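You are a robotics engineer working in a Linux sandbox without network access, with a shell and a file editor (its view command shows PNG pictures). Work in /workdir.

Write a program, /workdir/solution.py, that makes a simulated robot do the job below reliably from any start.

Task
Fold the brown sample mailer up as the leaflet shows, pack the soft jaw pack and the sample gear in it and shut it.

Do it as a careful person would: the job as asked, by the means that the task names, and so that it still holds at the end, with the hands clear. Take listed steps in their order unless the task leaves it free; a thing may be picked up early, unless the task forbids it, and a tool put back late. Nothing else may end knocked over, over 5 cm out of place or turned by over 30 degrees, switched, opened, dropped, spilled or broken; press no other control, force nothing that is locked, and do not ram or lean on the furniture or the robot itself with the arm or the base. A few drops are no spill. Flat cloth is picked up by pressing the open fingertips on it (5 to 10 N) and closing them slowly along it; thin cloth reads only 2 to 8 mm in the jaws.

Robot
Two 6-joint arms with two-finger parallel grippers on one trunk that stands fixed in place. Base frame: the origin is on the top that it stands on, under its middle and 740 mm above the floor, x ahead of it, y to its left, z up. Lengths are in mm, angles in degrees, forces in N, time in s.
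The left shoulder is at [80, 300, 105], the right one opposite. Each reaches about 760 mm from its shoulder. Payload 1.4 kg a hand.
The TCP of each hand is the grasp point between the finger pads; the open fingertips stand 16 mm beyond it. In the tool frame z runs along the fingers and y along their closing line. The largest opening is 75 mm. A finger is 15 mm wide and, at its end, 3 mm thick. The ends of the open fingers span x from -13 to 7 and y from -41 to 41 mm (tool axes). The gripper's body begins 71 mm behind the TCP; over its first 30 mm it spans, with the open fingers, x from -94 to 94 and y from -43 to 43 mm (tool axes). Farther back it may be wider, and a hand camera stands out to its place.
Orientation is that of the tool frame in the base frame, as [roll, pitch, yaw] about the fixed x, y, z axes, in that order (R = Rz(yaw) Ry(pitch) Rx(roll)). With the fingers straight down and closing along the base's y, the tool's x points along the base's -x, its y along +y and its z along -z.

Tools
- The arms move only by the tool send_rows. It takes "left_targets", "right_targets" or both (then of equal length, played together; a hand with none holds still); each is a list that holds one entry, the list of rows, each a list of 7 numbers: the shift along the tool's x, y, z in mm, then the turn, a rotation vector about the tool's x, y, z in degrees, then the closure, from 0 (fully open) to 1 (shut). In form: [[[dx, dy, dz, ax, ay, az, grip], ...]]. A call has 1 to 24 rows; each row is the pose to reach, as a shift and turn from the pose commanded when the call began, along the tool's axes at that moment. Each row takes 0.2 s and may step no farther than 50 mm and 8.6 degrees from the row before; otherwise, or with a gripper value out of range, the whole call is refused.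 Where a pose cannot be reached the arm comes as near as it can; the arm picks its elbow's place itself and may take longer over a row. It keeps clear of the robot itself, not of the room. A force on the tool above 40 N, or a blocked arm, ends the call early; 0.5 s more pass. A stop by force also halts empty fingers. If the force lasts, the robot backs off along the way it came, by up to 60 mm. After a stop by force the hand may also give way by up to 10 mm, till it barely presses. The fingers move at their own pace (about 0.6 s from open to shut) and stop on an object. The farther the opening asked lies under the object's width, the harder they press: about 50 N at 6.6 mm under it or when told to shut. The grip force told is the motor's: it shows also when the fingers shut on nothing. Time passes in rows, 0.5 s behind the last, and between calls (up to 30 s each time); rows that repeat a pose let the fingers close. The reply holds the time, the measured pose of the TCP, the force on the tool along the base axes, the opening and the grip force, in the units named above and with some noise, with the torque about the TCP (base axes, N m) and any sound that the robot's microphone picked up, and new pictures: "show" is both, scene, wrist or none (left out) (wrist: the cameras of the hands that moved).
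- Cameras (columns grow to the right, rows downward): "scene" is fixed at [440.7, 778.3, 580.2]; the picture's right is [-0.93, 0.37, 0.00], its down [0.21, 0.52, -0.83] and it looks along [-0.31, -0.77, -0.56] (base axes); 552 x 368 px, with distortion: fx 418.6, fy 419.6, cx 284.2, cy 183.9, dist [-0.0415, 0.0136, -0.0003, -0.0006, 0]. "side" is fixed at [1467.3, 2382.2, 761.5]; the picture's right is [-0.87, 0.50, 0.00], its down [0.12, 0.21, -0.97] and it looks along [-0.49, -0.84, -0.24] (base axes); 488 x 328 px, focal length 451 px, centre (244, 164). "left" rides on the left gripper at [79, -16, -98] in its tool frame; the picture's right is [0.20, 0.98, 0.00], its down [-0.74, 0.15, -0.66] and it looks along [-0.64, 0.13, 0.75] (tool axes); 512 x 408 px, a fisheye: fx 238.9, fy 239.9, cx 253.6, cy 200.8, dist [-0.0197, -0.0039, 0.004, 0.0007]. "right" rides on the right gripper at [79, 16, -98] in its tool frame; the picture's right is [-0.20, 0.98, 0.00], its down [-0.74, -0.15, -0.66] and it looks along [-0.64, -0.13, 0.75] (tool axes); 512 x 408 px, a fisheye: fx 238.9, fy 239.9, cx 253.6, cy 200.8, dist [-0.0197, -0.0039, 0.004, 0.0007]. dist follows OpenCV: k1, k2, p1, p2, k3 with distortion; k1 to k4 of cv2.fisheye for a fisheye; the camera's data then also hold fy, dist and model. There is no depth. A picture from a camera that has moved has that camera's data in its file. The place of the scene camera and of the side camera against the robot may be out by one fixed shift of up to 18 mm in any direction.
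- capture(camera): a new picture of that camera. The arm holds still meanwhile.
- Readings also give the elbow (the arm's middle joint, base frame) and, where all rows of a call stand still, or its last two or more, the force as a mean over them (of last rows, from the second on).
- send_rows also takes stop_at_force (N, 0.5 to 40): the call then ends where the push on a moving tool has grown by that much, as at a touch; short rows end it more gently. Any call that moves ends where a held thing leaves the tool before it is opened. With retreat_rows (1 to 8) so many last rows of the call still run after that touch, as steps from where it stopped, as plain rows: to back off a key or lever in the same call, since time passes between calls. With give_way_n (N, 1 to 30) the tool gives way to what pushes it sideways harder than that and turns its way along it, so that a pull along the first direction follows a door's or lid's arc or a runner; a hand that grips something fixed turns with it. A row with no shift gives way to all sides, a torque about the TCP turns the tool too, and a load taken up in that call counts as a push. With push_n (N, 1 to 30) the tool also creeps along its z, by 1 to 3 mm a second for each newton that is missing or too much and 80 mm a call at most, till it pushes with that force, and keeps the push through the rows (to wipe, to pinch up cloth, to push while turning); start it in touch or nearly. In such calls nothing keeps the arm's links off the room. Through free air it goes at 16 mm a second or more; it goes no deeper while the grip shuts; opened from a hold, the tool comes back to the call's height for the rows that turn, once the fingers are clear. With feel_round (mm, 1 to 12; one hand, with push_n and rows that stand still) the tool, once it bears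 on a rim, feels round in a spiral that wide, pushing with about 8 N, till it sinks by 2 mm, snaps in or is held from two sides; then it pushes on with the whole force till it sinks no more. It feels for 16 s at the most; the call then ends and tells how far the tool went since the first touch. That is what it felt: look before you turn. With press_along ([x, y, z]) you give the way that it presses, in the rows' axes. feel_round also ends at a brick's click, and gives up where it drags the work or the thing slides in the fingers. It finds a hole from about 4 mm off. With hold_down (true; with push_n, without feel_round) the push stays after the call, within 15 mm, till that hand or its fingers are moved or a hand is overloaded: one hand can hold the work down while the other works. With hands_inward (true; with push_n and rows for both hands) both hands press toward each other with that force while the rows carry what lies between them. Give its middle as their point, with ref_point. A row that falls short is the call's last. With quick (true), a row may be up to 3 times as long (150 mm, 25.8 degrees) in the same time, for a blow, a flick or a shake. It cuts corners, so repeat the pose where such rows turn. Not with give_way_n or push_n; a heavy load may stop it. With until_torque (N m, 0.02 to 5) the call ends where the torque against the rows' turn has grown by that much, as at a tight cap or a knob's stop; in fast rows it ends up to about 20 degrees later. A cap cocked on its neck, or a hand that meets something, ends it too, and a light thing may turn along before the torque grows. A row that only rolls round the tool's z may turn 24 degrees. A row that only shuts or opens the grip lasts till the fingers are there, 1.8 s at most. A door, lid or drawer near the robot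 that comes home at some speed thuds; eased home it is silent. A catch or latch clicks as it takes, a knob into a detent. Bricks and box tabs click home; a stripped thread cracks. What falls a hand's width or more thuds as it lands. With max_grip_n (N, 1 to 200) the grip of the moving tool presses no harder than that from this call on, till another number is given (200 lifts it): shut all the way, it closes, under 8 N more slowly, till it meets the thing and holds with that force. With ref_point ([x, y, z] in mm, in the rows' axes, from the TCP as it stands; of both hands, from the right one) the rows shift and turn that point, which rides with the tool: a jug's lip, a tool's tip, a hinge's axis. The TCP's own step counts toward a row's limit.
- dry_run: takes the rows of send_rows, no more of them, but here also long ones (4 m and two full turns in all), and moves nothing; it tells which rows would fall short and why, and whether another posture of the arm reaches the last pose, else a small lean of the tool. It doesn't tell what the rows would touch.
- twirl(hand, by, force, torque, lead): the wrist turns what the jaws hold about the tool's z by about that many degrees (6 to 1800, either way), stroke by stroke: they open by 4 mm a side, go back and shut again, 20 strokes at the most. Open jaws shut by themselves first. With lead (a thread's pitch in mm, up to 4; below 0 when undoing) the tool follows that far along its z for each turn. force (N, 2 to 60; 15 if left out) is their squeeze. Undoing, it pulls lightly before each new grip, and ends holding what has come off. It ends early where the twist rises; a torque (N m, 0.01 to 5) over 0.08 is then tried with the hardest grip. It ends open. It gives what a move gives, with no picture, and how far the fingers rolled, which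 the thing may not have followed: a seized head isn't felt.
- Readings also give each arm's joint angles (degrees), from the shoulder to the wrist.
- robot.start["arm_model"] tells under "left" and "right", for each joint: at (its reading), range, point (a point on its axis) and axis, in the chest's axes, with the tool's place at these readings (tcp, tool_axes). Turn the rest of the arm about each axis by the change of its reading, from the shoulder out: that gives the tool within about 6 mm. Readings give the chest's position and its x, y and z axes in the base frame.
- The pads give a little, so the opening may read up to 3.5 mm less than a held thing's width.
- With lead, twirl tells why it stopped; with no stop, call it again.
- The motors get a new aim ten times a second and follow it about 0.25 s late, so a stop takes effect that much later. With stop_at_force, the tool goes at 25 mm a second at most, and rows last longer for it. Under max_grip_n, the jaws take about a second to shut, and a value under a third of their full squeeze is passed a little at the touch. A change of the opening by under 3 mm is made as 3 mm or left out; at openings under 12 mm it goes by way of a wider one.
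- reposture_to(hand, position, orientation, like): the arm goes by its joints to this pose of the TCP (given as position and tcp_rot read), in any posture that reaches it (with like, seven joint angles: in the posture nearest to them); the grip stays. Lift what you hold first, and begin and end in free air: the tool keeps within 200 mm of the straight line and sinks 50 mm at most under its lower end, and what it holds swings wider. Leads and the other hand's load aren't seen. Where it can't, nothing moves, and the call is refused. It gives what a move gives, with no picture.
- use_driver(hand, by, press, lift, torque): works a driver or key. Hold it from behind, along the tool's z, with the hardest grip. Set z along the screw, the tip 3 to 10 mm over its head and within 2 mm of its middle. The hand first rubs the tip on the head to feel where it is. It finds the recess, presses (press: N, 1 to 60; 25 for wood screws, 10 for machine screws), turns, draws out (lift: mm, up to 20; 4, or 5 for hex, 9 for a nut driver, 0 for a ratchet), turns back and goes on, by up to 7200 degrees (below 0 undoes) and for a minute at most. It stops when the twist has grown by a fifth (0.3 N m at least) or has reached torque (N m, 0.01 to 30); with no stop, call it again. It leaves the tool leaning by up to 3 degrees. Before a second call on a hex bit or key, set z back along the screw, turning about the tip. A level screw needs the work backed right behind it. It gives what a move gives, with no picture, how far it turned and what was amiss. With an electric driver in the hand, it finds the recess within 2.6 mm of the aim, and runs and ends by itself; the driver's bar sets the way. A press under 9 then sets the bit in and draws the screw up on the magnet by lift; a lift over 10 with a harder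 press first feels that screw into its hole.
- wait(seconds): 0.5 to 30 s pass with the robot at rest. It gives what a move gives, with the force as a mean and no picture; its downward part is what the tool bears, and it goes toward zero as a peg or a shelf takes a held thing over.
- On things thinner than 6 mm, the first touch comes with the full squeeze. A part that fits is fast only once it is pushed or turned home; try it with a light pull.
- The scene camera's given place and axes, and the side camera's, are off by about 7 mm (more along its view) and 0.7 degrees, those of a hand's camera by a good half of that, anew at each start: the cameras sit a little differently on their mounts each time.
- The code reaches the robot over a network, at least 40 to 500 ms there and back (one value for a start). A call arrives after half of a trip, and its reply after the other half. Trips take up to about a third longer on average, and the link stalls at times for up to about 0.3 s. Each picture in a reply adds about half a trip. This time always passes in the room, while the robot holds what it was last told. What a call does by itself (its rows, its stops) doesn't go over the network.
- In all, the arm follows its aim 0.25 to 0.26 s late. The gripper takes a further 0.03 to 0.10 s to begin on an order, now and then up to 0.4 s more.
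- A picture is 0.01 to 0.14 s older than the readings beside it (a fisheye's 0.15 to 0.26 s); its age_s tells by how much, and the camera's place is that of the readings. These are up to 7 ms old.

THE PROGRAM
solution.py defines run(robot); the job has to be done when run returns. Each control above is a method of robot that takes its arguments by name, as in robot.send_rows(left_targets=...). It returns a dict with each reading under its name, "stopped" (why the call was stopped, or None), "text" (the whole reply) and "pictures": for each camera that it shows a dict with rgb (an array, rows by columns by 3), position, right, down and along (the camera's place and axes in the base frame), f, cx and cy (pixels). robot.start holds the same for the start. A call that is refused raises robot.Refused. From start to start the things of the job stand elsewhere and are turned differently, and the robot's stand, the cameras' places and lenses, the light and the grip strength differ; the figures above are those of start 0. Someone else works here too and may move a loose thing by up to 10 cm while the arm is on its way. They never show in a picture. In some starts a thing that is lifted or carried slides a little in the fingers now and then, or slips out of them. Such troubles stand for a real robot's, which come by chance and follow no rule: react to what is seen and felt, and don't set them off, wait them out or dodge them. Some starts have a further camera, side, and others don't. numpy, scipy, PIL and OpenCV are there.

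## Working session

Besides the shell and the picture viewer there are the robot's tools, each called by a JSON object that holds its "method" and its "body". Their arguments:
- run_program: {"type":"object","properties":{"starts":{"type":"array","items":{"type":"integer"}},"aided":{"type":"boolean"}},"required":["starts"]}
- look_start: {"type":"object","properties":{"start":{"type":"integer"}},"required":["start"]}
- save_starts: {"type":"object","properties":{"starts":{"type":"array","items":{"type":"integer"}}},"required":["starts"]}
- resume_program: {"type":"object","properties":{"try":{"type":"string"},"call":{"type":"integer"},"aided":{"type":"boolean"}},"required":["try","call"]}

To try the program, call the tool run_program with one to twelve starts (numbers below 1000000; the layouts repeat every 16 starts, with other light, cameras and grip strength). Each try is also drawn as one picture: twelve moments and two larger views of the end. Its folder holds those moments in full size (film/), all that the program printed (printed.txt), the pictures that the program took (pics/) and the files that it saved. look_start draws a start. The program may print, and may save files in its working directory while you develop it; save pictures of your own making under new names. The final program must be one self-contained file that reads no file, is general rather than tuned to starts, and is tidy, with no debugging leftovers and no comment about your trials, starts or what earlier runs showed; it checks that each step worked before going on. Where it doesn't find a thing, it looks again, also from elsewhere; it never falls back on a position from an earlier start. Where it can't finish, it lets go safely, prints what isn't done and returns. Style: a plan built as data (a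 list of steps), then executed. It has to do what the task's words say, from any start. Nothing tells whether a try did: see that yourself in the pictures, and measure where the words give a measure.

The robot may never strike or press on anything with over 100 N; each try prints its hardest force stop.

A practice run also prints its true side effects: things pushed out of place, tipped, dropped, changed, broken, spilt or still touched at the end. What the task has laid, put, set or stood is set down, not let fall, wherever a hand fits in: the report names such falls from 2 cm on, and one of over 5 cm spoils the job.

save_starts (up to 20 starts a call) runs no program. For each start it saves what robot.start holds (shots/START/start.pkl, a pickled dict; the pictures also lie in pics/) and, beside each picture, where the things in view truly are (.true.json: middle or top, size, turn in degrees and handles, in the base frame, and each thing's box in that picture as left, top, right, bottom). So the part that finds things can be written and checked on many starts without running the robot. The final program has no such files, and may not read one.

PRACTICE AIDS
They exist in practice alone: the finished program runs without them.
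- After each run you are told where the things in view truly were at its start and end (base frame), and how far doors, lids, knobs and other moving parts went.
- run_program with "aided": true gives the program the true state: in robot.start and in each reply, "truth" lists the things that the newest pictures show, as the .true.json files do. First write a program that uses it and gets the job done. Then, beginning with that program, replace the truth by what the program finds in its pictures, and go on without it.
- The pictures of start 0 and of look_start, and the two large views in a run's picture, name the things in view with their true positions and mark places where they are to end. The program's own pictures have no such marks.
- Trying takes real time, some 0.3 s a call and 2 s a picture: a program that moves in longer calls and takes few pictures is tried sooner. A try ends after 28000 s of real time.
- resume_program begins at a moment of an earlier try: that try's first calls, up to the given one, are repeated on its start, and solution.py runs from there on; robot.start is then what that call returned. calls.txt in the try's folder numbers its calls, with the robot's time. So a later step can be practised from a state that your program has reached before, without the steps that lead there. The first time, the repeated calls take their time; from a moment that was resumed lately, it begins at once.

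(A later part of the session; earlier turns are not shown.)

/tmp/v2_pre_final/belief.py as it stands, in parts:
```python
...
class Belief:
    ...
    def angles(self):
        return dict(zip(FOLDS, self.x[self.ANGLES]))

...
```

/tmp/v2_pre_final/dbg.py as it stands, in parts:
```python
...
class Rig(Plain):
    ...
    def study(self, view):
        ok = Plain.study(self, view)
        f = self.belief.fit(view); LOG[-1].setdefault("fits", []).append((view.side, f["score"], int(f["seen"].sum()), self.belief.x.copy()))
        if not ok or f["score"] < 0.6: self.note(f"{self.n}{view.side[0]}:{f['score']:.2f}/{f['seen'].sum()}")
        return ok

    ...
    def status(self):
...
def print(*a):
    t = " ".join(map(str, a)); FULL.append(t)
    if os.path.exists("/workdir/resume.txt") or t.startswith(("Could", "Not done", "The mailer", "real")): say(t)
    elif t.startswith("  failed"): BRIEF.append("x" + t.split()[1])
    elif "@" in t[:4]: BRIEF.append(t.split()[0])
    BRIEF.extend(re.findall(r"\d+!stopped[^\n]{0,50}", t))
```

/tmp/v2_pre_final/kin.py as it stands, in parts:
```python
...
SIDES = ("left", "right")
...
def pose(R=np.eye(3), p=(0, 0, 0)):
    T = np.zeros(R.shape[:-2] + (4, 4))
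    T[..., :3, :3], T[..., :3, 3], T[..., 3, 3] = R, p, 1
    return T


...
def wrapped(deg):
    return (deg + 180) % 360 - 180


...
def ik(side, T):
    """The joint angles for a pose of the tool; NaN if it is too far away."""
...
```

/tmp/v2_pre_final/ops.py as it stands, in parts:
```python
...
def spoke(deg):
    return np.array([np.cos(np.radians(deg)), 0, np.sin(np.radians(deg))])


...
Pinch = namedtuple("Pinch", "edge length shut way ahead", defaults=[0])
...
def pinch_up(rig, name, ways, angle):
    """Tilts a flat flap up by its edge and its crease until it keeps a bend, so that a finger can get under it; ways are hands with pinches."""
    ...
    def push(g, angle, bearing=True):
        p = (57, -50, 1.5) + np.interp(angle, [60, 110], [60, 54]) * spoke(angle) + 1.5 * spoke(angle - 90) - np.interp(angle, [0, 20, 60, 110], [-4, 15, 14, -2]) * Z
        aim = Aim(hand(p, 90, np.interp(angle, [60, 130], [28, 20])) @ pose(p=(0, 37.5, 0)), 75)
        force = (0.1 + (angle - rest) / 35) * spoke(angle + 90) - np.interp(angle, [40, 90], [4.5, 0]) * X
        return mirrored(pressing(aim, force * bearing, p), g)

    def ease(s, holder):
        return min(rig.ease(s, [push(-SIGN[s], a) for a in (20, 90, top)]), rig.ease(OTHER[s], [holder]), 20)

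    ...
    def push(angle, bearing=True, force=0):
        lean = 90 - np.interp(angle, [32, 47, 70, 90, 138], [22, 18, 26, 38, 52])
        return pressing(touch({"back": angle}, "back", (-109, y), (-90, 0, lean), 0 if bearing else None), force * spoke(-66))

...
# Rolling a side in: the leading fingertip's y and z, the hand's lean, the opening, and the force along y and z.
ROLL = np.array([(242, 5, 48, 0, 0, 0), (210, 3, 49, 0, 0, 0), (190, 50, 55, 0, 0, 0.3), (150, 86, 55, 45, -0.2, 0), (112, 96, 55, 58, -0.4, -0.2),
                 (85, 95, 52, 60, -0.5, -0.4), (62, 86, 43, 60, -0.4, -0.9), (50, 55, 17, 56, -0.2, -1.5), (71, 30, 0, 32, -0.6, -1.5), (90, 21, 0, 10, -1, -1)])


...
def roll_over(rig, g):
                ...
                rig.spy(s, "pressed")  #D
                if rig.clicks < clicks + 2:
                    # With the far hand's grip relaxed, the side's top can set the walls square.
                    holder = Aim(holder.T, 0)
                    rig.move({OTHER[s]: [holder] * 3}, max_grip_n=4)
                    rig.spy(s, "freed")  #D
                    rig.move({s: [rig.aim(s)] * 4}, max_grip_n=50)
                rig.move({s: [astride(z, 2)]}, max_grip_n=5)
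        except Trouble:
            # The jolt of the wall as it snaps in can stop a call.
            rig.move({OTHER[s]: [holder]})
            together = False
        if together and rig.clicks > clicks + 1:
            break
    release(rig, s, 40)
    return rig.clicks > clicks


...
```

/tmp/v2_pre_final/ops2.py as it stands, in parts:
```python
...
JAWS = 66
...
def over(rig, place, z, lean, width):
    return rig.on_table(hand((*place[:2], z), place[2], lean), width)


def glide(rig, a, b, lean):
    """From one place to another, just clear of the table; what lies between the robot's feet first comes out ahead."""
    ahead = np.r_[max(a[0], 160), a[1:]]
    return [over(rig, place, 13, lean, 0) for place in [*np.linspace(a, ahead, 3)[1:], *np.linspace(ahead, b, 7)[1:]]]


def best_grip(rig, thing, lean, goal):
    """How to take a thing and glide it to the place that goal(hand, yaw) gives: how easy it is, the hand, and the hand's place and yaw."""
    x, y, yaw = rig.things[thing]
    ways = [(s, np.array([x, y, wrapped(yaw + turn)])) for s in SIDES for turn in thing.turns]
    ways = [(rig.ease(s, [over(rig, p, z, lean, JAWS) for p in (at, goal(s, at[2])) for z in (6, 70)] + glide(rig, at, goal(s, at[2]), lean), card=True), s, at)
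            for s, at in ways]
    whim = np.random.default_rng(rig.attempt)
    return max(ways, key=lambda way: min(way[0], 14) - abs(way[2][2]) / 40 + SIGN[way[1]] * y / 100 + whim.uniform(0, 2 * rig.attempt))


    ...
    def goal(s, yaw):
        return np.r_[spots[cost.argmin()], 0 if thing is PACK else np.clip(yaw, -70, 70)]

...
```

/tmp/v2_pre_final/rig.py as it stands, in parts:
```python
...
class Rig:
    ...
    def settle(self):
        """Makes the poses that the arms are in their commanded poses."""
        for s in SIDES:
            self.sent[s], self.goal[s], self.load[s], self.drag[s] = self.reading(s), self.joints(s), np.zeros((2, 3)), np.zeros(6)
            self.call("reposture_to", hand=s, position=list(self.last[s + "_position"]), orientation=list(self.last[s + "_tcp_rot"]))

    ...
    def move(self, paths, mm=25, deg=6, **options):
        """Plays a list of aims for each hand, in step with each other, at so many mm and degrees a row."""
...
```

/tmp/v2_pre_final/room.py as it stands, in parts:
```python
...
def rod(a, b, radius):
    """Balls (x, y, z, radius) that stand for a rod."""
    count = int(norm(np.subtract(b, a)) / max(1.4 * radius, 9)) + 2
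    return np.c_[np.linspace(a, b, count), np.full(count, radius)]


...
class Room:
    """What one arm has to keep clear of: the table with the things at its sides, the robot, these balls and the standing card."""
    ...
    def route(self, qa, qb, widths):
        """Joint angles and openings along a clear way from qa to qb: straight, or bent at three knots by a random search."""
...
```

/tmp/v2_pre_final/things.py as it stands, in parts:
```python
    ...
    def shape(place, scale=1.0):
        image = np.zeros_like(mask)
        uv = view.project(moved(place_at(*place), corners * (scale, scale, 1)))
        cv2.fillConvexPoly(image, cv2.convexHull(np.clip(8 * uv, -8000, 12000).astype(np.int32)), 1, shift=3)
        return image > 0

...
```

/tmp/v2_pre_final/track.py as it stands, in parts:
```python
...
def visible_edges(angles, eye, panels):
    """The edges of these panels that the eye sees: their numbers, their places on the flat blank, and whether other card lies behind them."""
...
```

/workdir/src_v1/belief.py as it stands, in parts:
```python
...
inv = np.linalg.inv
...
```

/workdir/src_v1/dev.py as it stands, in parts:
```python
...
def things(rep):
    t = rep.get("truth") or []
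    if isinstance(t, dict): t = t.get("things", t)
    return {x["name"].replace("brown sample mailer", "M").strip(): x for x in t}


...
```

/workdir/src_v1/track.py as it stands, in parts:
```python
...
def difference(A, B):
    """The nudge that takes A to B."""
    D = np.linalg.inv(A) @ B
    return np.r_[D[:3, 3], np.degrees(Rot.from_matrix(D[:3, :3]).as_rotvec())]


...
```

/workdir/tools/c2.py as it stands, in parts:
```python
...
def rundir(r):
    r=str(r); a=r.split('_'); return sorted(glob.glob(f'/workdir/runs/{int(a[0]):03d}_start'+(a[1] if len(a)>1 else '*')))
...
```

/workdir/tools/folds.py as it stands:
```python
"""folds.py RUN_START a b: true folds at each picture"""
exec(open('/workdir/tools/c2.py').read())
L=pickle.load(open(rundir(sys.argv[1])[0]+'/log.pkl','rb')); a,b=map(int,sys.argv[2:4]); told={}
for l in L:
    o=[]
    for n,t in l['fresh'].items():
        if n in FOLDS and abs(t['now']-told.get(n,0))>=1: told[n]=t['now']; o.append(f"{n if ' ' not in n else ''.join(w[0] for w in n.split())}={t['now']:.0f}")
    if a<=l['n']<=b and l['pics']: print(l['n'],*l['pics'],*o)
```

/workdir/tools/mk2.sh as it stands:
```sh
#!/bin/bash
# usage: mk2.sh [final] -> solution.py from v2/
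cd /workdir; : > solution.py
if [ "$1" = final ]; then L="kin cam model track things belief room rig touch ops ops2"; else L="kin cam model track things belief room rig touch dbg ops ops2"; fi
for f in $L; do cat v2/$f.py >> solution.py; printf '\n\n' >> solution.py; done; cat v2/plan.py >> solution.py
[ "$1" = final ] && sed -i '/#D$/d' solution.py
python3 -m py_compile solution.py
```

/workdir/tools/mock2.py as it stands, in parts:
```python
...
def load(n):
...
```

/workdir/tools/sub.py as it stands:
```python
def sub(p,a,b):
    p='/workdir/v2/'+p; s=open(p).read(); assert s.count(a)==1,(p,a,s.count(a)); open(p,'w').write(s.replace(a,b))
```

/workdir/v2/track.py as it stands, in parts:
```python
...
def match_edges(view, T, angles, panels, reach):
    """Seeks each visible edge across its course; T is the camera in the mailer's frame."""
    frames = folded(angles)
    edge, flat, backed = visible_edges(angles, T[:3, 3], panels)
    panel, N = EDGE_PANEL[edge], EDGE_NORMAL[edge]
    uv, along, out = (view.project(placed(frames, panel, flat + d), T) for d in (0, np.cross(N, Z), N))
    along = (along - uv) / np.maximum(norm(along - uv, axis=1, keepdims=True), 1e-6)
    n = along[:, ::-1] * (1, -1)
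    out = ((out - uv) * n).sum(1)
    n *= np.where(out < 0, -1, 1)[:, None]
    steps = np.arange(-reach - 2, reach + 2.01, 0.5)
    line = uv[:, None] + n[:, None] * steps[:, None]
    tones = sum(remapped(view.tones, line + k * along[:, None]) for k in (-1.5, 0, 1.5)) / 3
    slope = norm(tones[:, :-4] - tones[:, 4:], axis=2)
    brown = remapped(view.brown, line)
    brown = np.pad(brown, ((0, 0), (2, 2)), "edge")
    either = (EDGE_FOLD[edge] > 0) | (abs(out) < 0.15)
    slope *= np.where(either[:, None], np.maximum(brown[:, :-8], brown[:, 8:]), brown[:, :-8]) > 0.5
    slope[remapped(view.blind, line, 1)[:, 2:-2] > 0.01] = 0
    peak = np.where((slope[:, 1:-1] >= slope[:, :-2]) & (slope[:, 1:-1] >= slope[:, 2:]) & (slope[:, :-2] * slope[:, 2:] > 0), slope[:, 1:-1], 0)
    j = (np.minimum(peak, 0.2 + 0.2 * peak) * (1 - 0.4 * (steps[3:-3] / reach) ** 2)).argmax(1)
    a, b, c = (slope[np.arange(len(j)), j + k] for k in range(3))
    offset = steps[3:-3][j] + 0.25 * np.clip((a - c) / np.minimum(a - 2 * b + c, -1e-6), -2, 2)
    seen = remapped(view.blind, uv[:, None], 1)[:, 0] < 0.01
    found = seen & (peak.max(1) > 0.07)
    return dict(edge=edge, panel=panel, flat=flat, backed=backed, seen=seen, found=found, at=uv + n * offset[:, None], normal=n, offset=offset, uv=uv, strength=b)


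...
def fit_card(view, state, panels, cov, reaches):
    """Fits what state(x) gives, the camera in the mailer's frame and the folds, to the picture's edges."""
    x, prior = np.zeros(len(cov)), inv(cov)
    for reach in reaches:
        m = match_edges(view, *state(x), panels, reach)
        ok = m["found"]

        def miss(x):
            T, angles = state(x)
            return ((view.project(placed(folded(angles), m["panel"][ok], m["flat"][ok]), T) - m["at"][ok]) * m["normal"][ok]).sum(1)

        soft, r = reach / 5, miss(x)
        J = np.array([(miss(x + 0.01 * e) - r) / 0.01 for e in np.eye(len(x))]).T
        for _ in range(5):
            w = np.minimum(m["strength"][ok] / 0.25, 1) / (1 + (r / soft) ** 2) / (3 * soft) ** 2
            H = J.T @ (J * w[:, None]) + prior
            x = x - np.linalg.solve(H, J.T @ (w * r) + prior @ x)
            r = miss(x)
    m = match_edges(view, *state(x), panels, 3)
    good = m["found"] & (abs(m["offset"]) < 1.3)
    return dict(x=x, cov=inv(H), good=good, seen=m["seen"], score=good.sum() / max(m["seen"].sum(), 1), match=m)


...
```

```bash
cd /workdir; python3 tools/folds.py 85_7010 105 150; python3 - <<'E'
exec(open('/workdir/tools/c2.py').read())
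L=pickle.load(open(rundir('85_7010')[0]+'/log.pkl','rb'))
for l in L:
    if l['n'] in (131,132): print(l['d']['text'][:1500]); print()
E
grep -h "tuck=" runs/08[2-5]*/status.txt | grep "^5@" | cut -c1-60
```

```text
106 right front=76
109 left
114 left
117 right
126 right tuck=12
129 right
140 left front=68
141 right
144 right
150 right lid=8 tuck=16 back=90
time: 254.3
left_position: [314.5, 132.8, 15.7]
left_tcp_rot: [-154.7, -1.9, -176.6]
left_contact_force: [-0.8, -0.9, 17.5]
left_torque: [-0.08, 0.03, -0.1]
left_gripper_width: 0.0
left_grasp_force: 41.0
left_joint angles: [17.3, 13.9, 0.0, 119.2, 39.2, 65.7, 22.8]
left_elbow: [139.9, 275.0, 361.0]
right_position: [316.1, -204.0, 64.9]
right_tcp_rot: [131.8, -2.0, 179.0]
right_contact_force: [0.3, -0.9, 0.0]
right_torque: [-0.02, -0.04, 0.0]
right_gripper_width: 0.0
right_grasp_force: 0.0
right_joint angles: [-5.4, 14.6, 0.0, 115.8, 56.6, 42.1, -6.6]
right_elbow: [145.9, -308.0, 361.1]
left joints allow a turn about the tool's z of: [150.0, -100.0]
chest position: [0.2, 0.2, 105.0]
chest axes: [[1.0, 0.0, 0.0002], [0.0, 1.0, 0.0001], [-0.0002, -0.0001, 1.0]]

time: 256.3
left_position: [313.0, 129.9, 20.2]
left_tcp_rot: [-153.3, -2.8, -176.3]
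left_contact_force: [0.4, 0.3, 0.9]
left_torque: [0.01, 0.0, 0.03]
left_gripper_width: 0.0
left_grasp_force: 41.0
left_joint angles: [17.1, 13.7, 0.0, 118.9, 39.8, 64.2, 23.2]
left_elbow: [138.9, 276.0, 362.1]
right_position: [317.3, -190.0, 19.8]
right_tcp_rot: [122.7, -2.1, 178.3]
right_contact_force: [-0.5, 0.1, -0.3]
right_torque: [-0.05, -0.04, 0.01]
right_gripper_width: 0.0
right_grasp_force: 0.0
right_joint angles: [-5.9, 23.1, 0.0, 122.0, 43.5, 33.1, -7.7]
right_elbow: [182.9, -313.0, 347.9]
right joints allow a turn about the tool's z of: [130.0, -110.0]
chest position: [0.2, 0.2, 105.0]
chest axes: [[1.0, 0.0, 0.0], [0.0, 1.0, 0.0], [0.0, 0.0, 1.0]]
stops so far: 1, the hardest at 40 N
stopped in row 8 (right hand): the force on the tool passed its limit at 40 N (the readings are from after the stop); the commanded pose is now the measured one

5@89 tuck=14 carry left [-1, -35, 8] 19/19 right [-283.    0
5@100 tuck=12 carry left [-1, -35, 8] 20/20 right [-283.    
5@107 tuck=13 carry left [-1, -35, 8] 29/29 right [-283.    
5@89 front=71 tuck=13 carry left [-1, -45, 20] 25/25 right [
5@104 tuck=13 carry left [-1, -35, 8] 31/31 right [-283.    
5@126 tuck=12 carry left [-1, -35, 8] 19/19 right [-283.    
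5@87 tuck=13 carry left [-1, -35, 8] 22/22 right [-283.    0
5@87 tuck=14 carry left [-1, -45, 20] 26/26 right [-283.    
```

```bash
cd /workdir; cat > tools/lint.py <<'E'
import ast,re,collections
src=open('/workdir/solution.py').read(); tree=ast.parse(src)
loads=collections.Counter(n.id for n in ast.walk(tree) if isinstance(n,ast.Name) and isinstance(n.ctx,ast.Load))
attrs=collections.Counter(n.attr for n in ast.walk(tree) if isinstance(n,ast.Attribute) and isinstance(n.ctx,ast.Load))
for n in tree.body:
    names=[n.name] if isinstance(n,(ast.FunctionDef,ast.ClassDef)) else [x.id for x in ast.walk(n) if isinstance(x,ast.Name) and isinstance(x.ctx,ast.Store)] if isinstance(n,ast.Assign) else [a.asname or a.name for a in n.names] if isinstance(n,(ast.Import,ast.ImportFrom)) else []
    for k in names:
        if not loads[k]: print('unused top',k)
    if isinstance(n,ast.ClassDef):
        for m in n.body:
            if isinstance(m,ast.FunctionDef) and not attrs[m.name] and m.name!='__init__': print('unused method',m.name)
for n in ast.walk(tree):
    if isinstance(n,ast.Attribute) and isinstance(n.ctx,ast.Store) and not attrs[n.attr]: print('unused attr',n.attr)
    if isinstance(n,ast.FunctionDef):
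        used={x.id for x in ast.walk(n) if isinstance(x,ast.Name) and isinstance(x.ctx,ast.Load)}
        for k in {a.arg for a in n.args.args}|{x.id for x in ast.walk(n) if isinstance(x,ast.Name) and isinstance(x.ctx,ast.Store)}:
            if k not in used and k not in('_','self'): print('unused local',n.name,k)
    if isinstance(n,ast.Call) and getattr(n.func,'id','')=='dict':
        for k in n.keywords:
            if k.arg and f'["{k.arg}"]' not in src: print('unused key',k.arg)
print('longest line',max(map(len,src.split('\n'))), 'over150',sum(len(l)>150 for l in src.split('\n')))
E
python3 tools/lint.py; grep -n '\["match"\]\|\["good"\]\|\["backed"\]\|\["edge"\]' -r tools v2 | cut -c1-120 | head; grep -n "#D" v2/plan.py | cut -c1-200
```

```text
unused method on_level
unused top run
unused local goal s
unused local beside yaw
unused key edge
unused key backed
unused key good
unused key match
unused attr h
unused attr w
longest line 168 over150 11
tools/scanbench.py:9:        own=m["seen"]&np.isin(m["panel"],borne_by(name))&(EDGE_FOLD[m["edge"]]!=NAMES.index(name))
61:            print(f"  failed {rig.n}", rig.status())  #D
64:            print(f"  {rig.n}", rig.status())  #D
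66:        rig.tries = getattr(rig, "tries", 0) + 1  #D
67:        if os.path.exists("/workdir/impatient") and rig.attempt + 1 >= int(open("/workdir/impatient").read() or (5 if step.tries > 6 else 3)): break  #D
74:        if k < getattr(rig, "next", 0): continue  #D
75:        rig.next, rig.tag = k, step.what; rig.mark(k)  #D
76:        if k and os.path.exists("/workdir/stop.txt") and k >= int(open("/workdir/stop.txt").read()): return  #D
81:        print(f"{k}@{rig.n}", rig.status())  #D
82:        if os.path.exists("/workdir/probe.py"): exec(open("/workdir/probe.py").read(), dict(globals(), rig=rig, k=k))  #D
84:_run = run  #D
85:def run(robot):  #D
86:    try: _run(robot)  #D
87:    finally: Rig.save(None)  #D
```

```bash
cd /workdir; awk 'length>150{print FILENAME":"FNR": "$0}' v2/{kin,cam,model,track,things,belief,room,rig,touch,ops,ops2,plan}.py | grep -v '#D$'; grep -n "on_level\|\.h\b\|\.w\b" -r tools/*.py v2/*.py | cut -c1-110 | head -20; cat tools/sub.py; sed -n 50,87p v2/plan.py
```

```text
v2/track.py:80:     return dict(edge=edge, panel=panel, flat=flat, backed=backed, seen=seen, found=found, at=uv + n * offset[:, None], normal=n, offset=offset, uv=uv, strength=b)
v2/room.py:22: HAND_BALLS = np.vstack([rod((-81, y, -74), (-6, y, -74), 14) for y in (-32, 0, 32)] + [rod((10, 0, -118), (60, 0, -110), 12), rod((84, -16, -108), (84, 16, -108), 17)])
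v2/room.py:25: FIXED_BALLS = np.vstack([rod((0, 0, 25), (0, 0, 50), 47), rod((0, 0, 90), (0, 0, 520), 22)] + [[(60, y, 20, 48), (60, y, 105, 68)] for y in (300, -300)])
v2/rig.py:107:         q, widths = Room(s, balls, M, self.belief.angles()).route(ik(s, self.tool(self.aim(s).T)), ik(s, self.tool(aim.T)), (self.width[s], aim.width))
v2/rig.py:149:                 targets[s + "_targets"] = [[[*difference(self.sent[s], T).tolist(), float(np.clip(1 - width / 75, 0, 1))] for T, width in part[k:k + 24]]]
v2/ops.py:214:     return pinch_up(rig, "front", [(s, Pinch(pose(p=(117.5, y, 0)), 60.5, 54.3, way)) for s in SIDES for y in (-70, -35, 35, 70) for way in (1, -1)], 38)
v2/ops.py:234:         p = (57, -50, 1.5) + np.interp(angle, [60, 110], [60, 54]) * spoke(angle) + 1.5 * spoke(angle - 90) - np.interp(angle, [0, 20, 60, 110], [-4, 15, 14, -2]) * Z
v2/ops.py:393:                  (85, 95, 52, 60, -0.5, -0.4), (62, 86, 43, 60, -0.4, -0.9), (50, 55, 17, 56, -0.2, -1.5), (71, 30, 0, 32, -0.6, -1.5), (90, 21, 0, 10, -1, -1)])
v2/ops2.py:4: SEARCH = [((290, 365, 125), 75, 5, 15), ((230, 200, 110), 60, 0, 0), ((380, 350, 110), 90, 0, 10), ((250, 400, 110), 50, 5, 10), ((280, 150, 130), 85, 15, 10)]
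v2/ops2.py:36:     ways = [(rig.ease(s, [over(rig, p, z, lean, JAWS) for p in (at, goal(s, at[2])) for z in (6, 70)] + glide(rig, at, goal(s, at[2]), lean), card=True), s, at)
v2/ops2.py:221:     rig.move({s: [push(a) for a in np.linspace(rest - 10, 135, 9)] + [push(140, 45), push(148, 30, False)] + [push(155, 17 - 3 * rig.attempt, False)] * 2}, 10)
v2/cam.py:18:        self.h, self.w = self.rgb.shape[:2]
v2/cam.py:53:    def on_level(self, uv, z, T=None):
def sub(p,a,b):
    p='/workdir/v2/'+p; s=open(p).read(); assert s.count(a)==1,(p,a,s.count(a)); open(p,'w').write(s.replace(a,b))
            if lost:
                free_hands(rig)
                changed = [name for name, angle in rig.belief.angles().items() if abs(angle - before[name]) > 6]
                rig.belief.loosen([*rig.belief.unsure(), *changed], 25)
                if step.action is not find_mailer:
                    locate(rig)
            lost, before = False, rig.belief.angles()
            if step.place:
                bring(rig, step.place, slack)
            if step.action(rig, *step.args):
                return True
            print(f"  failed {rig.n}", rig.status())  #D
        except Trouble as trouble:
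            print(f"Could not {step.what} yet: {trouble}.")
            print(f"  {rig.n}", rig.status())  #D
            lost, slack = True, 7 if isinstance(trouble, OutOfReach) else 18
        rig.tries = getattr(rig, "tries", 0) + 1  #D
        if os.path.exists("/workdir/impatient") and rig.attempt + 1 >= int(open("/workdir/impatient").read() or (5 if step.tries > 6 else 3)): break  #D
    return False


def run(robot):
    rig = Rig(robot)
    for k, step in enumerate(PLAN):
        if k < getattr(rig, "next", 0): continue  #D
        rig.next, rig.tag = k, step.what; rig.mark(k)  #D
        if k and os.path.exists("/workdir/stop.txt") and k >= int(open("/workdir/stop.txt").read()): return  #D
        if not carry_out(rig, step):
            print("Not done: " + "; ".join(later.what for later in PLAN[k:]) + ".")
            free_hands(rig)
            return
        print(f"{k}@{rig.n}", rig.status())  #D
        if os.path.exists("/workdir/probe.py"): exec(open("/workdir/probe.py").read(), dict(globals(), rig=rig, k=k))  #D
    print("The mailer is folded, packed and shut.")
_run = run  #D
def run(robot):  #D
    try: _run(robot)  #D
    finally: Rig.save(None)  #D
```

```bash
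cd /workdir; python3 - <<'E'
exec(open('tools/sub.py').read())
sub('cam.py','''        self.h, self.w = self.rgb.shape[:2]
''','')
s=open('v2/cam.py').read(); i=s.index('\n    def on_level'); open('v2/cam.py','w').write(s[:i])
sub('track.py','dict(edge=edge, panel=panel, flat=flat, backed=backed, seen=seen,','dict(panel=panel, flat=flat, seen=seen,')
sub('track.py','''    edge, flat, backed = visible_edges(angles, T[:3, 3], panels)''','''    edge, flat, _ = visible_edges(angles, T[:3, 3], panels)''')
sub('track.py','''return dict(x=x, cov=inv(H), good=good, seen=m["seen"], score=good.sum() / max(m["seen"].sum(), 1), match=m)''','''return dict(x=x, cov=inv(H), score=good.sum() / max(m["seen"].sum(), 1))''')
sub('dbg.py','''int(f["seen"].sum())''','0')
sub('dbg.py','''{f['score']:.2f}/{f['seen'].sum()}''','''{f['score']:.2f}''')
sub('room.py','''for y in (-32, 0, 32)] + [rod((10, 0, -118)''','''for y in (-32, 0, 32)]
                       + [rod((10, 0, -118)''')
sub('room.py','''rod((0, 0, 90), (0, 0, 520), 22)] + [[''','''rod((0, 0, 90), (0, 0, 520), 22)]
                        + [[''')
sub('rig.py','''        q, widths = Room(s, balls, M, self.belief.angles()).route(ik(''','''        room = Room(s, balls, M, self.belief.angles())
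        q, widths = room.route(ik(''')
sub('rig.py','''                targets[s + "_targets"] = [[[*difference(self.sent[s], T).tolist(), float(np.clip(1 - width / 75, 0, 1))] for T, width in part[k:k + 24]]]
''','''                targets[s + "_targets"] = [[[*difference(self.sent[s], T).tolist(), float(np.clip(1 - width / 75, 0, 1))]
                                            for T, width in part[k:k + 24]]]
''')
sub('ops.py','''    return pinch_up(rig, "front", [(s, Pinch(pose(p=(117.5, y, 0)), 60.5, 54.3, way)) for s in SIDES for y in (-70, -35, 35, 70) for way in (1, -1)], 38)''',
'''    ways = [(s, Pinch(pose(p=(117.5, y, 0)), 60.5, 54.3, way)) for s in SIDES for y in (-70, -35, 35, 70) for way in (1, -1)]
    return pinch_up(rig, "front", ways, 38)''')
sub('ops.py','''        p = (57, -50, 1.5) + np.interp(angle, [60, 110], [60, 54]) * spoke(angle) + 1.5 * spoke(angle - 90) - np.interp(angle, [0, 20, 60, 110], [-4, 15, 14, -2]) * Z
''','''        edge = (57, -50, 1.5) + np.interp(angle, [60, 110], [60, 54]) * spoke(angle) + 1.5 * spoke(angle - 90)
        p = edge - np.interp(angle, [0, 20, 60, 110], [-4, 15, 14, -2]) * Z
''')
sub('ops.py','''(112, 96, 55, 58, -0.4, -0.2),
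                 (85, 95, 52, 60, -0.5, -0.4), (62, 86, 43, 60, -0.4, -0.9), (50, 55, 17, 56, -0.2, -1.5), (71, 30, 0, 32, -0.6, -1.5), (90, 21, 0, 10, -1, -1)])''',
'''(112, 96, 55, 58, -0.4, -0.2),
                 (85, 95, 52, 60, -0.5, -0.4), (62, 86, 43, 60, -0.4, -0.9), (50, 55, 17, 56, -0.2, -1.5), (71, 30, 0, 32, -0.6, -1.5),
                 (90, 21, 0, 10, -1, -1)])''')
sub('ops2.py','''((250, 400, 110), 50, 5, 10), ((280, 150''','''((250, 400, 110), 50, 5, 10),
          ((280, 150''')
sub('ops2.py','''    x, y, yaw = rig.things[thing]
    ways = [(s, np.array([x, y, wrapped(yaw + turn)])) for s in SIDES for turn in thing.turns]
    ways = [(rig.ease(s, [over(rig, p, z, lean, JAWS) for p in (at, goal(s, at[2])) for z in (6, 70)] + glide(rig, at, goal(s, at[2]), lean), card=True), s, at)
            for s, at in ways]
''','''    def rated(s, at):
        end = goal(s, at[2])
        return rig.ease(s, [over(rig, p, z, lean, JAWS) for p in (at, end) for z in (6, 70)] + glide(rig, at, end, lean), card=True), s, at

    x, y, yaw = rig.things[thing]
    ways = [rated(s, np.array([x, y, wrapped(yaw + turn)])) for s in SIDES for turn in thing.turns]
''')
sub('ops2.py','''    rig.move({s: [push(a) for a in np.linspace(rest - 10, 135, 9)] + [push(140, 45), push(148, 30, False)] + [push(155, 17 - 3 * rig.attempt, False)] * 2}, 10)
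''','''    squeeze = [push(140, 45), push(148, 30, False)] + [push(155, 17 - 3 * rig.attempt, False)] * 2
    rig.move({s: [push(a) for a in np.linspace(rest - 10, 135, 9)] + squeeze}, 10)
''')
sub('plan.py','''            print(f"  failed {rig.n}", rig.status())  #D
        except Trouble as trouble:''','''            print(f"Could not {step.what} yet.")
            print(f"  failed {rig.n}", rig.status())  #D
        except (Trouble, ValueError) as trouble:''')
sub('rig.py','''        except Trouble:
            self.settle()''','''        except (Trouble, ValueError):
            self.settle()''')
E
grep -n "def goal\|def beside" -A2 v2/ops2.py; sed -n 1,50p v2/plan.py | grep -n "except"; tail -5 v2/cam.py; grep -n '"seen"\]\|"good"\]\|"match"\]' tools/*.py | cut -c1-100
```

```text
101:    def goal(s, yaw):
102-        return np.r_[spots[cost.argmin()], 0 if thing is PACK else np.clip(yaw, -70, 70)]
103-
--
143:    def beside(s, yaw=None):
144-        x, y, turn = rig.belief.place()
145-        return np.array([max(x, 290), y + 225 * SIGN[s], wrapped(turn + 180)])
40:        except Trouble:
                P = np.concatenate([xy * np.sin(t) / t, np.cos(t)], -1)
            else:
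                P = np.concatenate([xy, np.ones_like(xy[..., :1])], -1)
            xy = xy + want - (self.pixel(P) - self.c) / self.f
        return P / norm(P, axis=-1, keepdims=True)
tools/scanbench.py:9:        own=m["seen"]&np.isin(m["panel"],borne_by(name))&(EDGE_FOLD[m["edge"]]!
tools/scanbench.py:11:        ok=m["seen"]; cell=(m["uv"][ok]//5)@(1,1000); u,i=np.unique(cell,retur
```

```bash
cd /workdir; python3 - <<'E'
exec(open('tools/sub.py').read())
sub('plan.py','''        except Trouble:
            pass''','''        except (Trouble, ValueError):
            pass''')
E
tools/mk2.sh final; python3 tools/lint.py; grep -n "\.ray(" solution.py tools/*.py | cut -c1-120
```

```text
unused method ray
unused top run
unused local goal s
unused local beside yaw
longest line 150 over150 0
```

```bash
cd /workdir; python3 - <<'E'
s=open('v2/cam.py').read(); i=s.index('\n    def ray'); open('v2/cam.py','w').write(s[:i])
E
cat v2/cam.py | tail -22; cat tools/mocksum.sh; tools/mocksum.sh 2>&1 | tail -30 | cut -c1-200; tools/mk2.sh final; python3 tools/lint.py; grep -n "os\.\|open(\|pickle\|#D\|spy\|note(" solution.py
```

```text
        self.k[:len(k)] = k
        self.fisheye = pic.get("model") == "fisheye"

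    def pixel(self, P):
        """Pixels of points given in the camera's frame."""
        k = self.k
        if self.fisheye:
            r = np.maximum(np.hypot(P[..., 0], P[..., 1]), 1e-9)
            t = np.arctan2(r, P[..., 2])
            t2 = np.minimum(t * t, 2.5)
            xy = P[..., :2] * (t * (1 + t2 * (k[0] + t2 * (k[1] + t2 * (k[2] + t2 * k[3])))) / r)[..., None]
        else:
            z = np.maximum(P[..., 2], 1e-3)
            x, y = P[..., 0] / z, P[..., 1] / z
            r2 = np.minimum(x * x + y * y, 2.0)
            g = 1 + r2 * (k[0] + r2 * (k[1] + r2 * k[4]))
            xy = np.stack([x * g + 2 * k[2] * x * y + k[3] * (r2 + 2 * x * x), y * g + k[2] * (r2 + 2 * y * y) + 2 * k[3] * x * y], -1)
        return xy * self.f + self.c

    def project(self, P, T=None):
        T = self.T if T is None else T
        return self.pixel((np.asarray(P, float) - T[:3, 3]) @ T[:3, :3])
#!/bin/bash
cd /workdir; tools/mk2.sh; LOUD=1 tools/mockall.sh; grep -E "^(Cou|Not|Trace|[A-Za-z]*Error)" /tmp/c.txt | cut -c1-150 | uniq | head -30; grep -c "folded, packed" /tmp/c.txt
grep -E "^   [a-z_<>]+:" /tmp/c.txt | sort | awk '{k=$1; if(!(k in c))e[k]=$0; c[k]++} END{for(k in c)print c[k],e[k]}' | sort -k2
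16
16    bring>carry:1214 {'lq6': 7}
16    bring>carry:1218 {'lq6': 6}
18    go_watch>travel:824 {'lq4': 4}
15    roll_side>roll_over:1484 {'rbody': (1, 3)}
15    roll_side>roll_over:1485 {'rbody': (-1, 3)}
unused top run
unused local goal s
unused local beside yaw
longest line 150 over150 0
```

{"method": "run_program", "body": {"starts": [31472,48113,52706,67331]}}

```text
start 31472: the program ran to its end; ended at 810 s after 356 calls; force stops 0; side effects: none; picture: runs/086_start31472/film.png
truly, at the start (base frame, mm): brown sample mailer middle [209.0, 88.0, 2.0], turned 106.0 degrees; soft jaw pack middle [246.0, 379.0, 10.0], turned -64.0 degrees; brown sample mailer inside top [206.0, 87.0, 3.0], turned 106.0 degrees; sample gear middle [109.0, -145.0, 9.0], turned -9.0 degrees; thumb nut middle [315.0, -388.0, 7.0], turned 90.0 degrees; brown sample mailer right front ear middle [258.0, 227.0, 2.0], turned to -0.0 degrees (shut 90.0, open 0.0); thumb nut middle [250.0, -388.0, 7.0], turned 90.0 degrees; brown sample mailer front wall middle [293.0, 112.0, 2.0], turned to 0.0 degrees (shut 90.0, open 0.0); saddle clamp middle [255.0, -468.0, 8.0], turned 97.0 degrees; brown sample mailer right wall top middle [164.0, 245.0, 2.0], turned to 0.0 degrees (shut 90.0, open 0.0); brown sample mailer right outer wall middle [173.0, 212.0, 2.0], turned to -0.0 degrees (shut 90.0, open 0.0); ribbed hand grip middle [165.0, -379.0, 24.0], turned 90.0 degrees; brown sample mailer left inner wall middle [264.0, -100.0, 2.0], turned to 0.0 degrees (shut 90.0, open 0.0); brown sample mailer right inner wall middle [155.0, 276.0, 2.0], turned to 0.0 degrees (shut 90.0, open 0.0); knob holder middle [165.0, -378.0, 4.0], turned 90.0 degrees; brown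 sample mailer left wall top middle [255.0, -68.0, 2.0], turned to 0.0 degrees (shut 90.0, open 0.0)
truly, at the end (base frame, mm): brown sample mailer middle [296.0, -3.0, 2.0], turned -90.0 degrees; soft jaw pack middle [298.0, 28.0, 13.0], turned -178.0 degrees; brown sample mailer inside top [300.0, -3.0, 3.0], turned -90.0 degrees; sample gear middle [302.0, -38.0, 12.0], turned -4.0 degrees; thumb nut middle [315.0, -388.0, 7.0], turned 90.0 degrees; thumb nut middle [250.0, -388.0, 7.0], turned 90.0 degrees; ribbed hand grip middle [165.0, -379.0, 24.0], turned 90.0 degrees; knob holder middle [165.0, -378.0, 4.0], turned 90.0 degrees; saddle clamp middle [255.0, -468.0, 8.0], turned 97.0 degrees; brown sample mailer right wall top middle [296.0, -99.0, 63.0], turned to 84.9 degrees (shut 90.0, open 0.0); brown sample mailer left wall top middle [295.0, 92.0, 63.0], turned to 86.4 degrees (shut 90.0, open 0.0); brown sample mailer right outer wall middle [296.0, -102.0, 32.0], turned to 89.6 degrees (shut 90.0, open 0.0); brown sample mailer left outer wall middle [295.0, 95.0, 32.0], turned to 89.6 degrees (shut 90.0, open 0.0); brown sample mailer right back ear middle [327.0, -98.0, 30.0], turned to 89.5 degrees (shut 90.0, open 0.0); brown sample mailer right inner wall middle [296.0, -95.0, 33.0], turned to 94.4 degrees (shut 90.0, open 0.0); brown sample mailer right front ear middle [265.0, -99.0, 31.0], turned to 89.5 degrees (shut 90.0, open 0.0)
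truly, parts that move: brown sample mailer right front ear turns from 90 (shut) to 0 (open) degrees: -0 at the start, -0 to 150.7 on the way, 89.5 at the end; brown sample mailer front wall turns from 90 (shut) to 0 (open) degrees: 0 at the start, 0 to 132.5 on the way, 89.2 at the end; brown sample mailer right wall top turns from 90 (shut) to 0 (open) degrees: 0 at the start, -1.2 to 95.8 on the way, 84.9 at the end; brown sample mailer right outer wall turns from 90 (shut) to 0 (open) degrees: -0 at the start, -0.2 to 90.4 on the way, 89.6 at the end; brown sample mailer left inner wall turns from 90 (shut) to 0 (open) degrees: 0 at the start, 0 to 108.3 on the way, 92.9 at the end; brown sample mailer right inner wall turns from 90 (shut) to 0 (open) degrees: 0 at the start, 0 to 110.4 on the way, 94.4 at the end; brown sample mailer left wall top turns from 90 (shut) to 0 (open) degrees: 0 at the start, -0.8 to 91.3 on the way, 86.4 at the end; brown sample mailer right back ear turns from 90 (shut) to 0 (open) degrees: 0 at the start, -33.1 to 149.2 on the way, 89.5 at the end
Could not fold in the ears of the second side yet.
The mailer is folded, packed and shut.

start 48113: the program ran to its end; ended at 939 s after 399 calls; force stops 1, the hardest at 40 N; side effects: none; picture: runs/086_start48113/film.png
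truly, at the start (base frame, mm): brown sample mailer middle [240.0, 112.0, 2.0], turned 54.0 degrees; soft jaw pack middle [177.0, 381.0, 10.0], turned 63.0 degrees; brown sample mailer inside top [237.0, 115.0, 3.0], turned 54.0 degrees; sample gear middle [137.0, -140.0, 9.0], turned 31.0 degrees; chuck piston middle [220.0, 675.0, 19.0], turned 90.0 degrees; knurled work stop middle [210.0, 585.0, 7.0], turned 90.0 degrees; chuck cover middle [85.0, 620.0, 12.0], turned 110.0 degrees; thumb nut middle [315.0, -388.0, 7.0], turned 90.0 degrees; thumb nut middle [250.0, -388.0, 7.0], turned 90.0 degrees; saddle clamp middle [255.0, -468.0, 8.0], turned 97.0 degrees; ribbed hand grip middle [165.0, -379.0, 24.0], turned 90.0 degrees; knob holder middle [165.0, -378.0, 4.0], turned 90.0 degrees; saddle clamp middle [255.0, -543.0, 8.0], turned 85.0 degrees; half shell middle [165.0, -468.0, 8.0], turned 84.0 degrees; brown sample mailer left front ear middle [240.0, -35.0, 2.0], turned to -0.0 degrees (shut 90.0, open 0.0); brown sample mailer right lid wing middle [163.0, 302.0, 2.0], turned to 0.0 degrees (shut 90.0, open 0.0)
truly, at the end (base frame, mm): brown sample mailer middle [288.0, 4.0, 2.0], turned -90.0 degrees; soft jaw pack middle [290.0, 35.0, 13.0], turned 1.0 degrees; brown sample mailer inside top [292.0, 4.0, 3.0], turned -90.0 degrees; sample gear middle [292.0, -30.0, 12.0], turned 90.0 degrees; thumb nut middle [315.0, -388.0, 7.0], turned 90.0 degrees; thumb nut middle [250.0, -388.0, 7.0], turned 90.0 degrees; ribbed hand grip middle [165.0, -379.0, 24.0], turned 90.0 degrees; knob holder middle [165.0, -378.0, 4.0], turned 90.0 degrees; saddle clamp middle [255.0, -468.0, 8.0], turned 97.0 degrees; brown sample mailer left wall top middle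 [287.0, 100.0, 63.0], turned to 88.9 degrees (shut 90.0, open 0.0); brown sample mailer right wall top middle [288.0, -91.0, 63.0], turned to 89.2 degrees (shut 90.0, open 0.0); brown sample mailer left outer wall middle [287.0, 103.0, 32.0], turned to 89.5 degrees (shut 90.0, open 0.0); brown sample mailer right outer wall middle [289.0, -94.0, 32.0], turned to 89.5 degrees (shut 90.0, open 0.0); brown sample mailer left back ear middle [318.0, 100.0, 30.0], turned to 89.5 degrees (shut 90.0, open 0.0); brown sample mailer left inner wall middle [287.0, 96.0, 33.0], turned to 90.4 degrees (shut 90.0, open 0.0); brown sample mailer left front ear middle [255.0, 99.0, 31.0], turned to 89.5 degrees (shut 90.0, open 0.0)
truly, parts that move: brown sample mailer left front ear turns from 90 (shut) to 0 (open) degrees: -0 at the start, -0 to 154.6 on the way, 89.5 at the end; brown sample mailer right lid wing turns from 90 (shut) to 0 (open) degrees: 0 at the start, 0 to 159.7 on the way, 93.2 at the end; brown sample mailer right outer wall turns from 90 (shut) to 0 (open) degrees: -0 at the start, -0.2 to 90.4 on the way, 89.5 at the end; brown sample mailer right back ear turns from 90 (shut) to 0 (open) degrees: 0 at the start, -70.4 to 160.2 on the way, 89.5 at the end; brown sample mailer right wall top turns from 90 (shut) to 0 (open) degrees: 0 at the start, -1.4 to 97.4 on the way, 89.2 at the end; brown sample mailer right inner wall turns from 90 (shut) to 0 (open) degrees: 0 at the start, 0 to 108.2 on the way, 90 at the end; brown sample mailer right front ear turns from 90 (shut) to 0 (open) degrees: -0 at the start, -0 to 155 on the way, 89.5 at the end; brown sample mailer back wall turns from 90 (shut) to 0 (open) degrees: -0 at the start, -0 to 158.7 on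 the way, 91.2 at the end
Could not stand the back wall up yet: stopped in row 7 (right hand): the force on the tool passed its limit at 40 N (the readings are from after the stop); the commanded pose is now the measured one.
Could not fold in the ears of the second side yet.
The mailer is folded, packed and shut.

start 52706: the program ran to its end; ended at 860 s after 398 calls; force stops 0; side effects: none; picture: runs/086_start52706/film.png
truly, at the start (base frame, mm): brown sample mailer middle [237.0, 88.0, 2.0], turned 119.0 degrees; soft jaw pack middle [204.0, 385.0, 10.0], turned 147.0 degrees; brown sample mailer inside top [233.0, 86.0, 3.0], turned 119.0 degrees; sample gear middle [261.0, -220.0, 9.0], turned -144.0 degrees; knurled work stop middle [210.0, 585.0, 7.0], turned 90.0 degrees; thumb nut middle [315.0, -388.0, 7.0], turned 90.0 degrees; chuck cover middle [85.0, 620.0, 12.0], turned 110.0 degrees; chuck piston middle [220.0, 675.0, 19.0], turned 90.0 degrees; thumb nut middle [250.0, -388.0, 7.0], turned 90.0 degrees; saddle clamp middle [255.0, -468.0, 8.0], turned 97.0 degrees; brown sample mailer left inner wall middle [333.0, -83.0, 2.0], turned to 0.0 degrees (shut 90.0, open 0.0); ribbed hand grip middle [165.0, -379.0, 24.0], turned 90.0 degrees; knob holder middle [165.0, -378.0, 4.0], turned 90.0 degrees; brown sample mailer left wall top middle [316.0, -54.0, 2.0], turned to 0.0 degrees (shut 90.0, open 0.0); brown sample mailer right inner wall middle [141.0, 259.0, 2.0], turned to 0.0 degrees (shut 90.0, open 0.0); saddle clamp middle [255.0, -543.0, 8.0], turned 85.0 degrees
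truly, at the end (base frame, mm): brown sample mailer middle [288.0, 2.0, 2.0], turned -89.0 degrees; soft jaw pack middle [284.0, 33.0, 13.0], turned -178.0 degrees; brown sample mailer inside top [292.0, 2.0, 3.0], turned -89.0 degrees; sample gear middle [290.0, -33.0, 12.0], turned -90.0 degrees; thumb nut middle [315.0, -388.0, 7.0], turned 90.0 degrees; thumb nut middle [250.0, -395.0, 7.0], turned 87.0 degrees; ribbed hand grip middle [165.0, -379.0, 24.0], turned 90.0 degrees; knob holder middle [165.0, -378.0, 4.0], turned 90.0 degrees; saddle clamp middle [255.0, -468.0, 8.0], turned 97.0 degrees; brown sample mailer left wall top middle [287.0, 98.0, 63.0], turned to 85.5 degrees (shut 90.0, open 0.0); brown sample mailer right wall top middle [289.0, -93.0, 63.0], turned to 89.6 degrees (shut 90.0, open 0.0); brown sample mailer left outer wall middle [286.0, 101.0, 32.0], turned to 89.6 degrees (shut 90.0, open 0.0); brown sample mailer right outer wall middle [289.0, -96.0, 32.0], turned to 89.5 degrees (shut 90.0, open 0.0); brown sample mailer left back ear middle [317.0, 98.0, 30.0], turned to 89.5 degrees (shut 90.0, open 0.0); brown sample mailer left inner wall middle [287.0, 94.0, 33.0], turned to 93.8 degrees (shut 90.0, open 0.0); brown sample mailer left front ear middle [255.0, 97.0, 31.0], turned to 89.5 degrees (shut 90.0, open 0.0)
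truly, parts that move: brown sample mailer left inner wall turns from 90 (shut) to 0 (open) degrees: 0 at the start, 0 to 108.3 on the way, 93.8 at the end; brown sample mailer left wall top turns from 90 (shut) to 0 (open) degrees: 0 at the start, -1.1 to 95 on the way, 85.5 at the end; brown sample mailer right inner wall turns from 90 (shut) to 0 (open) degrees: 0 at the start, 0 to 110.6 on the way, 89.6 at the end; brown sample mailer right front ear turns from 90 (shut) to 0 (open) degrees: -0 at the start, -0.2 to 152.6 on the way, 89.5 at the end; brown sample mailer front wall turns from 90 (shut) to 0 (open) degrees: 0 at the start, 0 to 134.2 on the way, 89.2 at the end; brown sample mailer right outer wall turns from 90 (shut) to 0 (open) degrees: -0 at the start, -0.2 to 90.4 on the way, 89.5 at the end; brown sample mailer right wall top turns from 90 (shut) to 0 (open) degrees: 0 at the start, -1.2 to 98.2 on the way, 89.6 at the end; brown sample mailer right back ear turns from 90 (shut) to 0 (open) degrees: 0 at the start, -70.4 to 155.9 on the way, 89.5 at the end
Could not fold in the ears of the second side yet.
Could not fold in the first wing yet.
The mailer is folded, packed and shut.

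start 67331: the program ran to its end; ended at 811 s after 341 calls; force stops 0; side effects: none; picture: runs/086_start67331/film.png
truly, at the start (base frame, mm): brown sample mailer middle [214.0, -4.0, 2.0], turned 85.0 degrees; soft jaw pack middle [326.0, 276.0, 10.0], turned 1.0 degrees; brown sample mailer inside top [210.0, -4.0, 3.0], turned 85.0 degrees; sample gear middle [291.0, -317.0, 9.0], turned 124.0 degrees; brown sample mailer right inner wall middle [232.0, 191.0, 2.0], turned to 0.0 degrees (shut 90.0, open 0.0); brown sample mailer left front ear middle [288.0, -131.0, 2.0], turned to -0.0 degrees (shut 90.0, open 0.0); brown sample mailer right front ear middle [310.0, 107.0, 2.0], turned to -0.0 degrees (shut 90.0, open 0.0); thumb nut middle [315.0, -488.0, 7.0], turned 90.0 degrees; brown sample mailer right wall top middle [229.0, 158.0, 2.0], turned to 0.0 degrees (shut 90.0, open 0.0); brown sample mailer left inner wall middle [196.0, -199.0, 2.0], turned to 0.0 degrees (shut 90.0, open 0.0); thumb nut middle [250.0, -488.0, 7.0], turned 90.0 degrees; brown sample mailer right outer wall middle [226.0, 124.0, 2.0], turned to -0.0 degrees (shut 90.0, open 0.0); brown sample mailer left wall top middle [199.0, -166.0, 2.0], turned to 0.0 degrees (shut 90.0, open 0.0); brown sample mailer left outer wall middle [202.0, -132.0, 2.0], turned to -0.0 degrees (shut 90.0, open 0.0); knurled work stop middle [210.0, 485.0, 7.0], turned 90.0 degrees; ribbed hand grip middle [165.0, -479.0, 24.0], turned 90.0 degrees
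truly, at the end (base frame, mm): brown sample mailer middle [282.0, 3.0, 2.0], turned -89.0 degrees; soft jaw pack middle [286.0, 35.0, 13.0], turned 1.0 degrees; brown sample mailer inside top [286.0, 3.0, 3.0], turned -89.0 degrees; sample gear middle [286.0, -33.0, 12.0], turned 149.0 degrees; brown sample mailer left wall top middle [281.0, 98.0, 63.0], turned to 88.8 degrees (shut 90.0, open 0.0); brown sample mailer right wall top middle [283.0, -93.0, 63.0], turned to 88.7 degrees (shut 90.0, open 0.0); thumb nut middle [315.0, -488.0, 7.0], turned 90.0 degrees; thumb nut middle [250.0, -488.0, 7.0], turned 90.0 degrees; brown sample mailer left outer wall middle [281.0, 101.0, 32.0], turned to 89.5 degrees (shut 90.0, open 0.0); brown sample mailer right outer wall middle [283.0, -96.0, 32.0], turned to 89.5 degrees (shut 90.0, open 0.0); brown sample mailer left back ear middle [312.0, 98.0, 30.0], turned to 89.5 degrees (shut 90.0, open 0.0); brown sample mailer left inner wall middle [281.0, 94.0, 33.0], turned to 90.5 degrees (shut 90.0, open 0.0); brown sample mailer left front ear middle [249.0, 97.0, 31.0], turned to 89.5 degrees (shut 90.0, open 0.0); knurled work stop middle [210.0, 485.0, 7.0], turned 90.0 degrees; brown sample mailer left lid wing middle [282.0, 88.0, 38.0], turned to 93.0 degrees (shut 90.0, open 0.0); brown sample mailer right front ear middle [252.0, -93.0, 31.0], turned to 89.5 degrees (shut 90.0, open 0.0)
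truly, parts that move: brown sample mailer right inner wall turns from 90 (shut) to 0 (open) degrees: 0 at the start, 0 to 110.4 on the way, 90.5 at the end; brown sample mailer left front ear turns from 90 (shut) to 0 (open) degrees: -0 at the start, -0 to 152.7 on the way, 89.5 at the end; brown sample mailer right front ear turns from 90 (shut) to 0 (open) degrees: -0 at the start, -0 to 150.7 on the way, 89.5 at the end; brown sample mailer right wall top turns from 90 (shut) to 0 (open) degrees: 0 at the start, -1.5 to 96.4 on the way, 88.7 at the end; brown sample mailer left inner wall turns from 90 (shut) to 0 (open) degrees: 0 at the start, 0 to 108.1 on the way, 90.5 at the end; brown sample mailer right outer wall turns from 90 (shut) to 0 (open) degrees: -0 at the start, -0.2 to 90.4 on the way, 89.5 at the end; brown sample mailer left wall top turns from 90 (shut) to 0 (open) degrees: 0 at the start, -1.3 to 95.7 on the way, 88.8 at the end; brown sample mailer left outer wall turns from 90 (shut) to 0 (open) degrees: -0 at the start, -0.2 to 90.4 on the way, 89.5 at the end
The mailer is folded, packed and shut.
```

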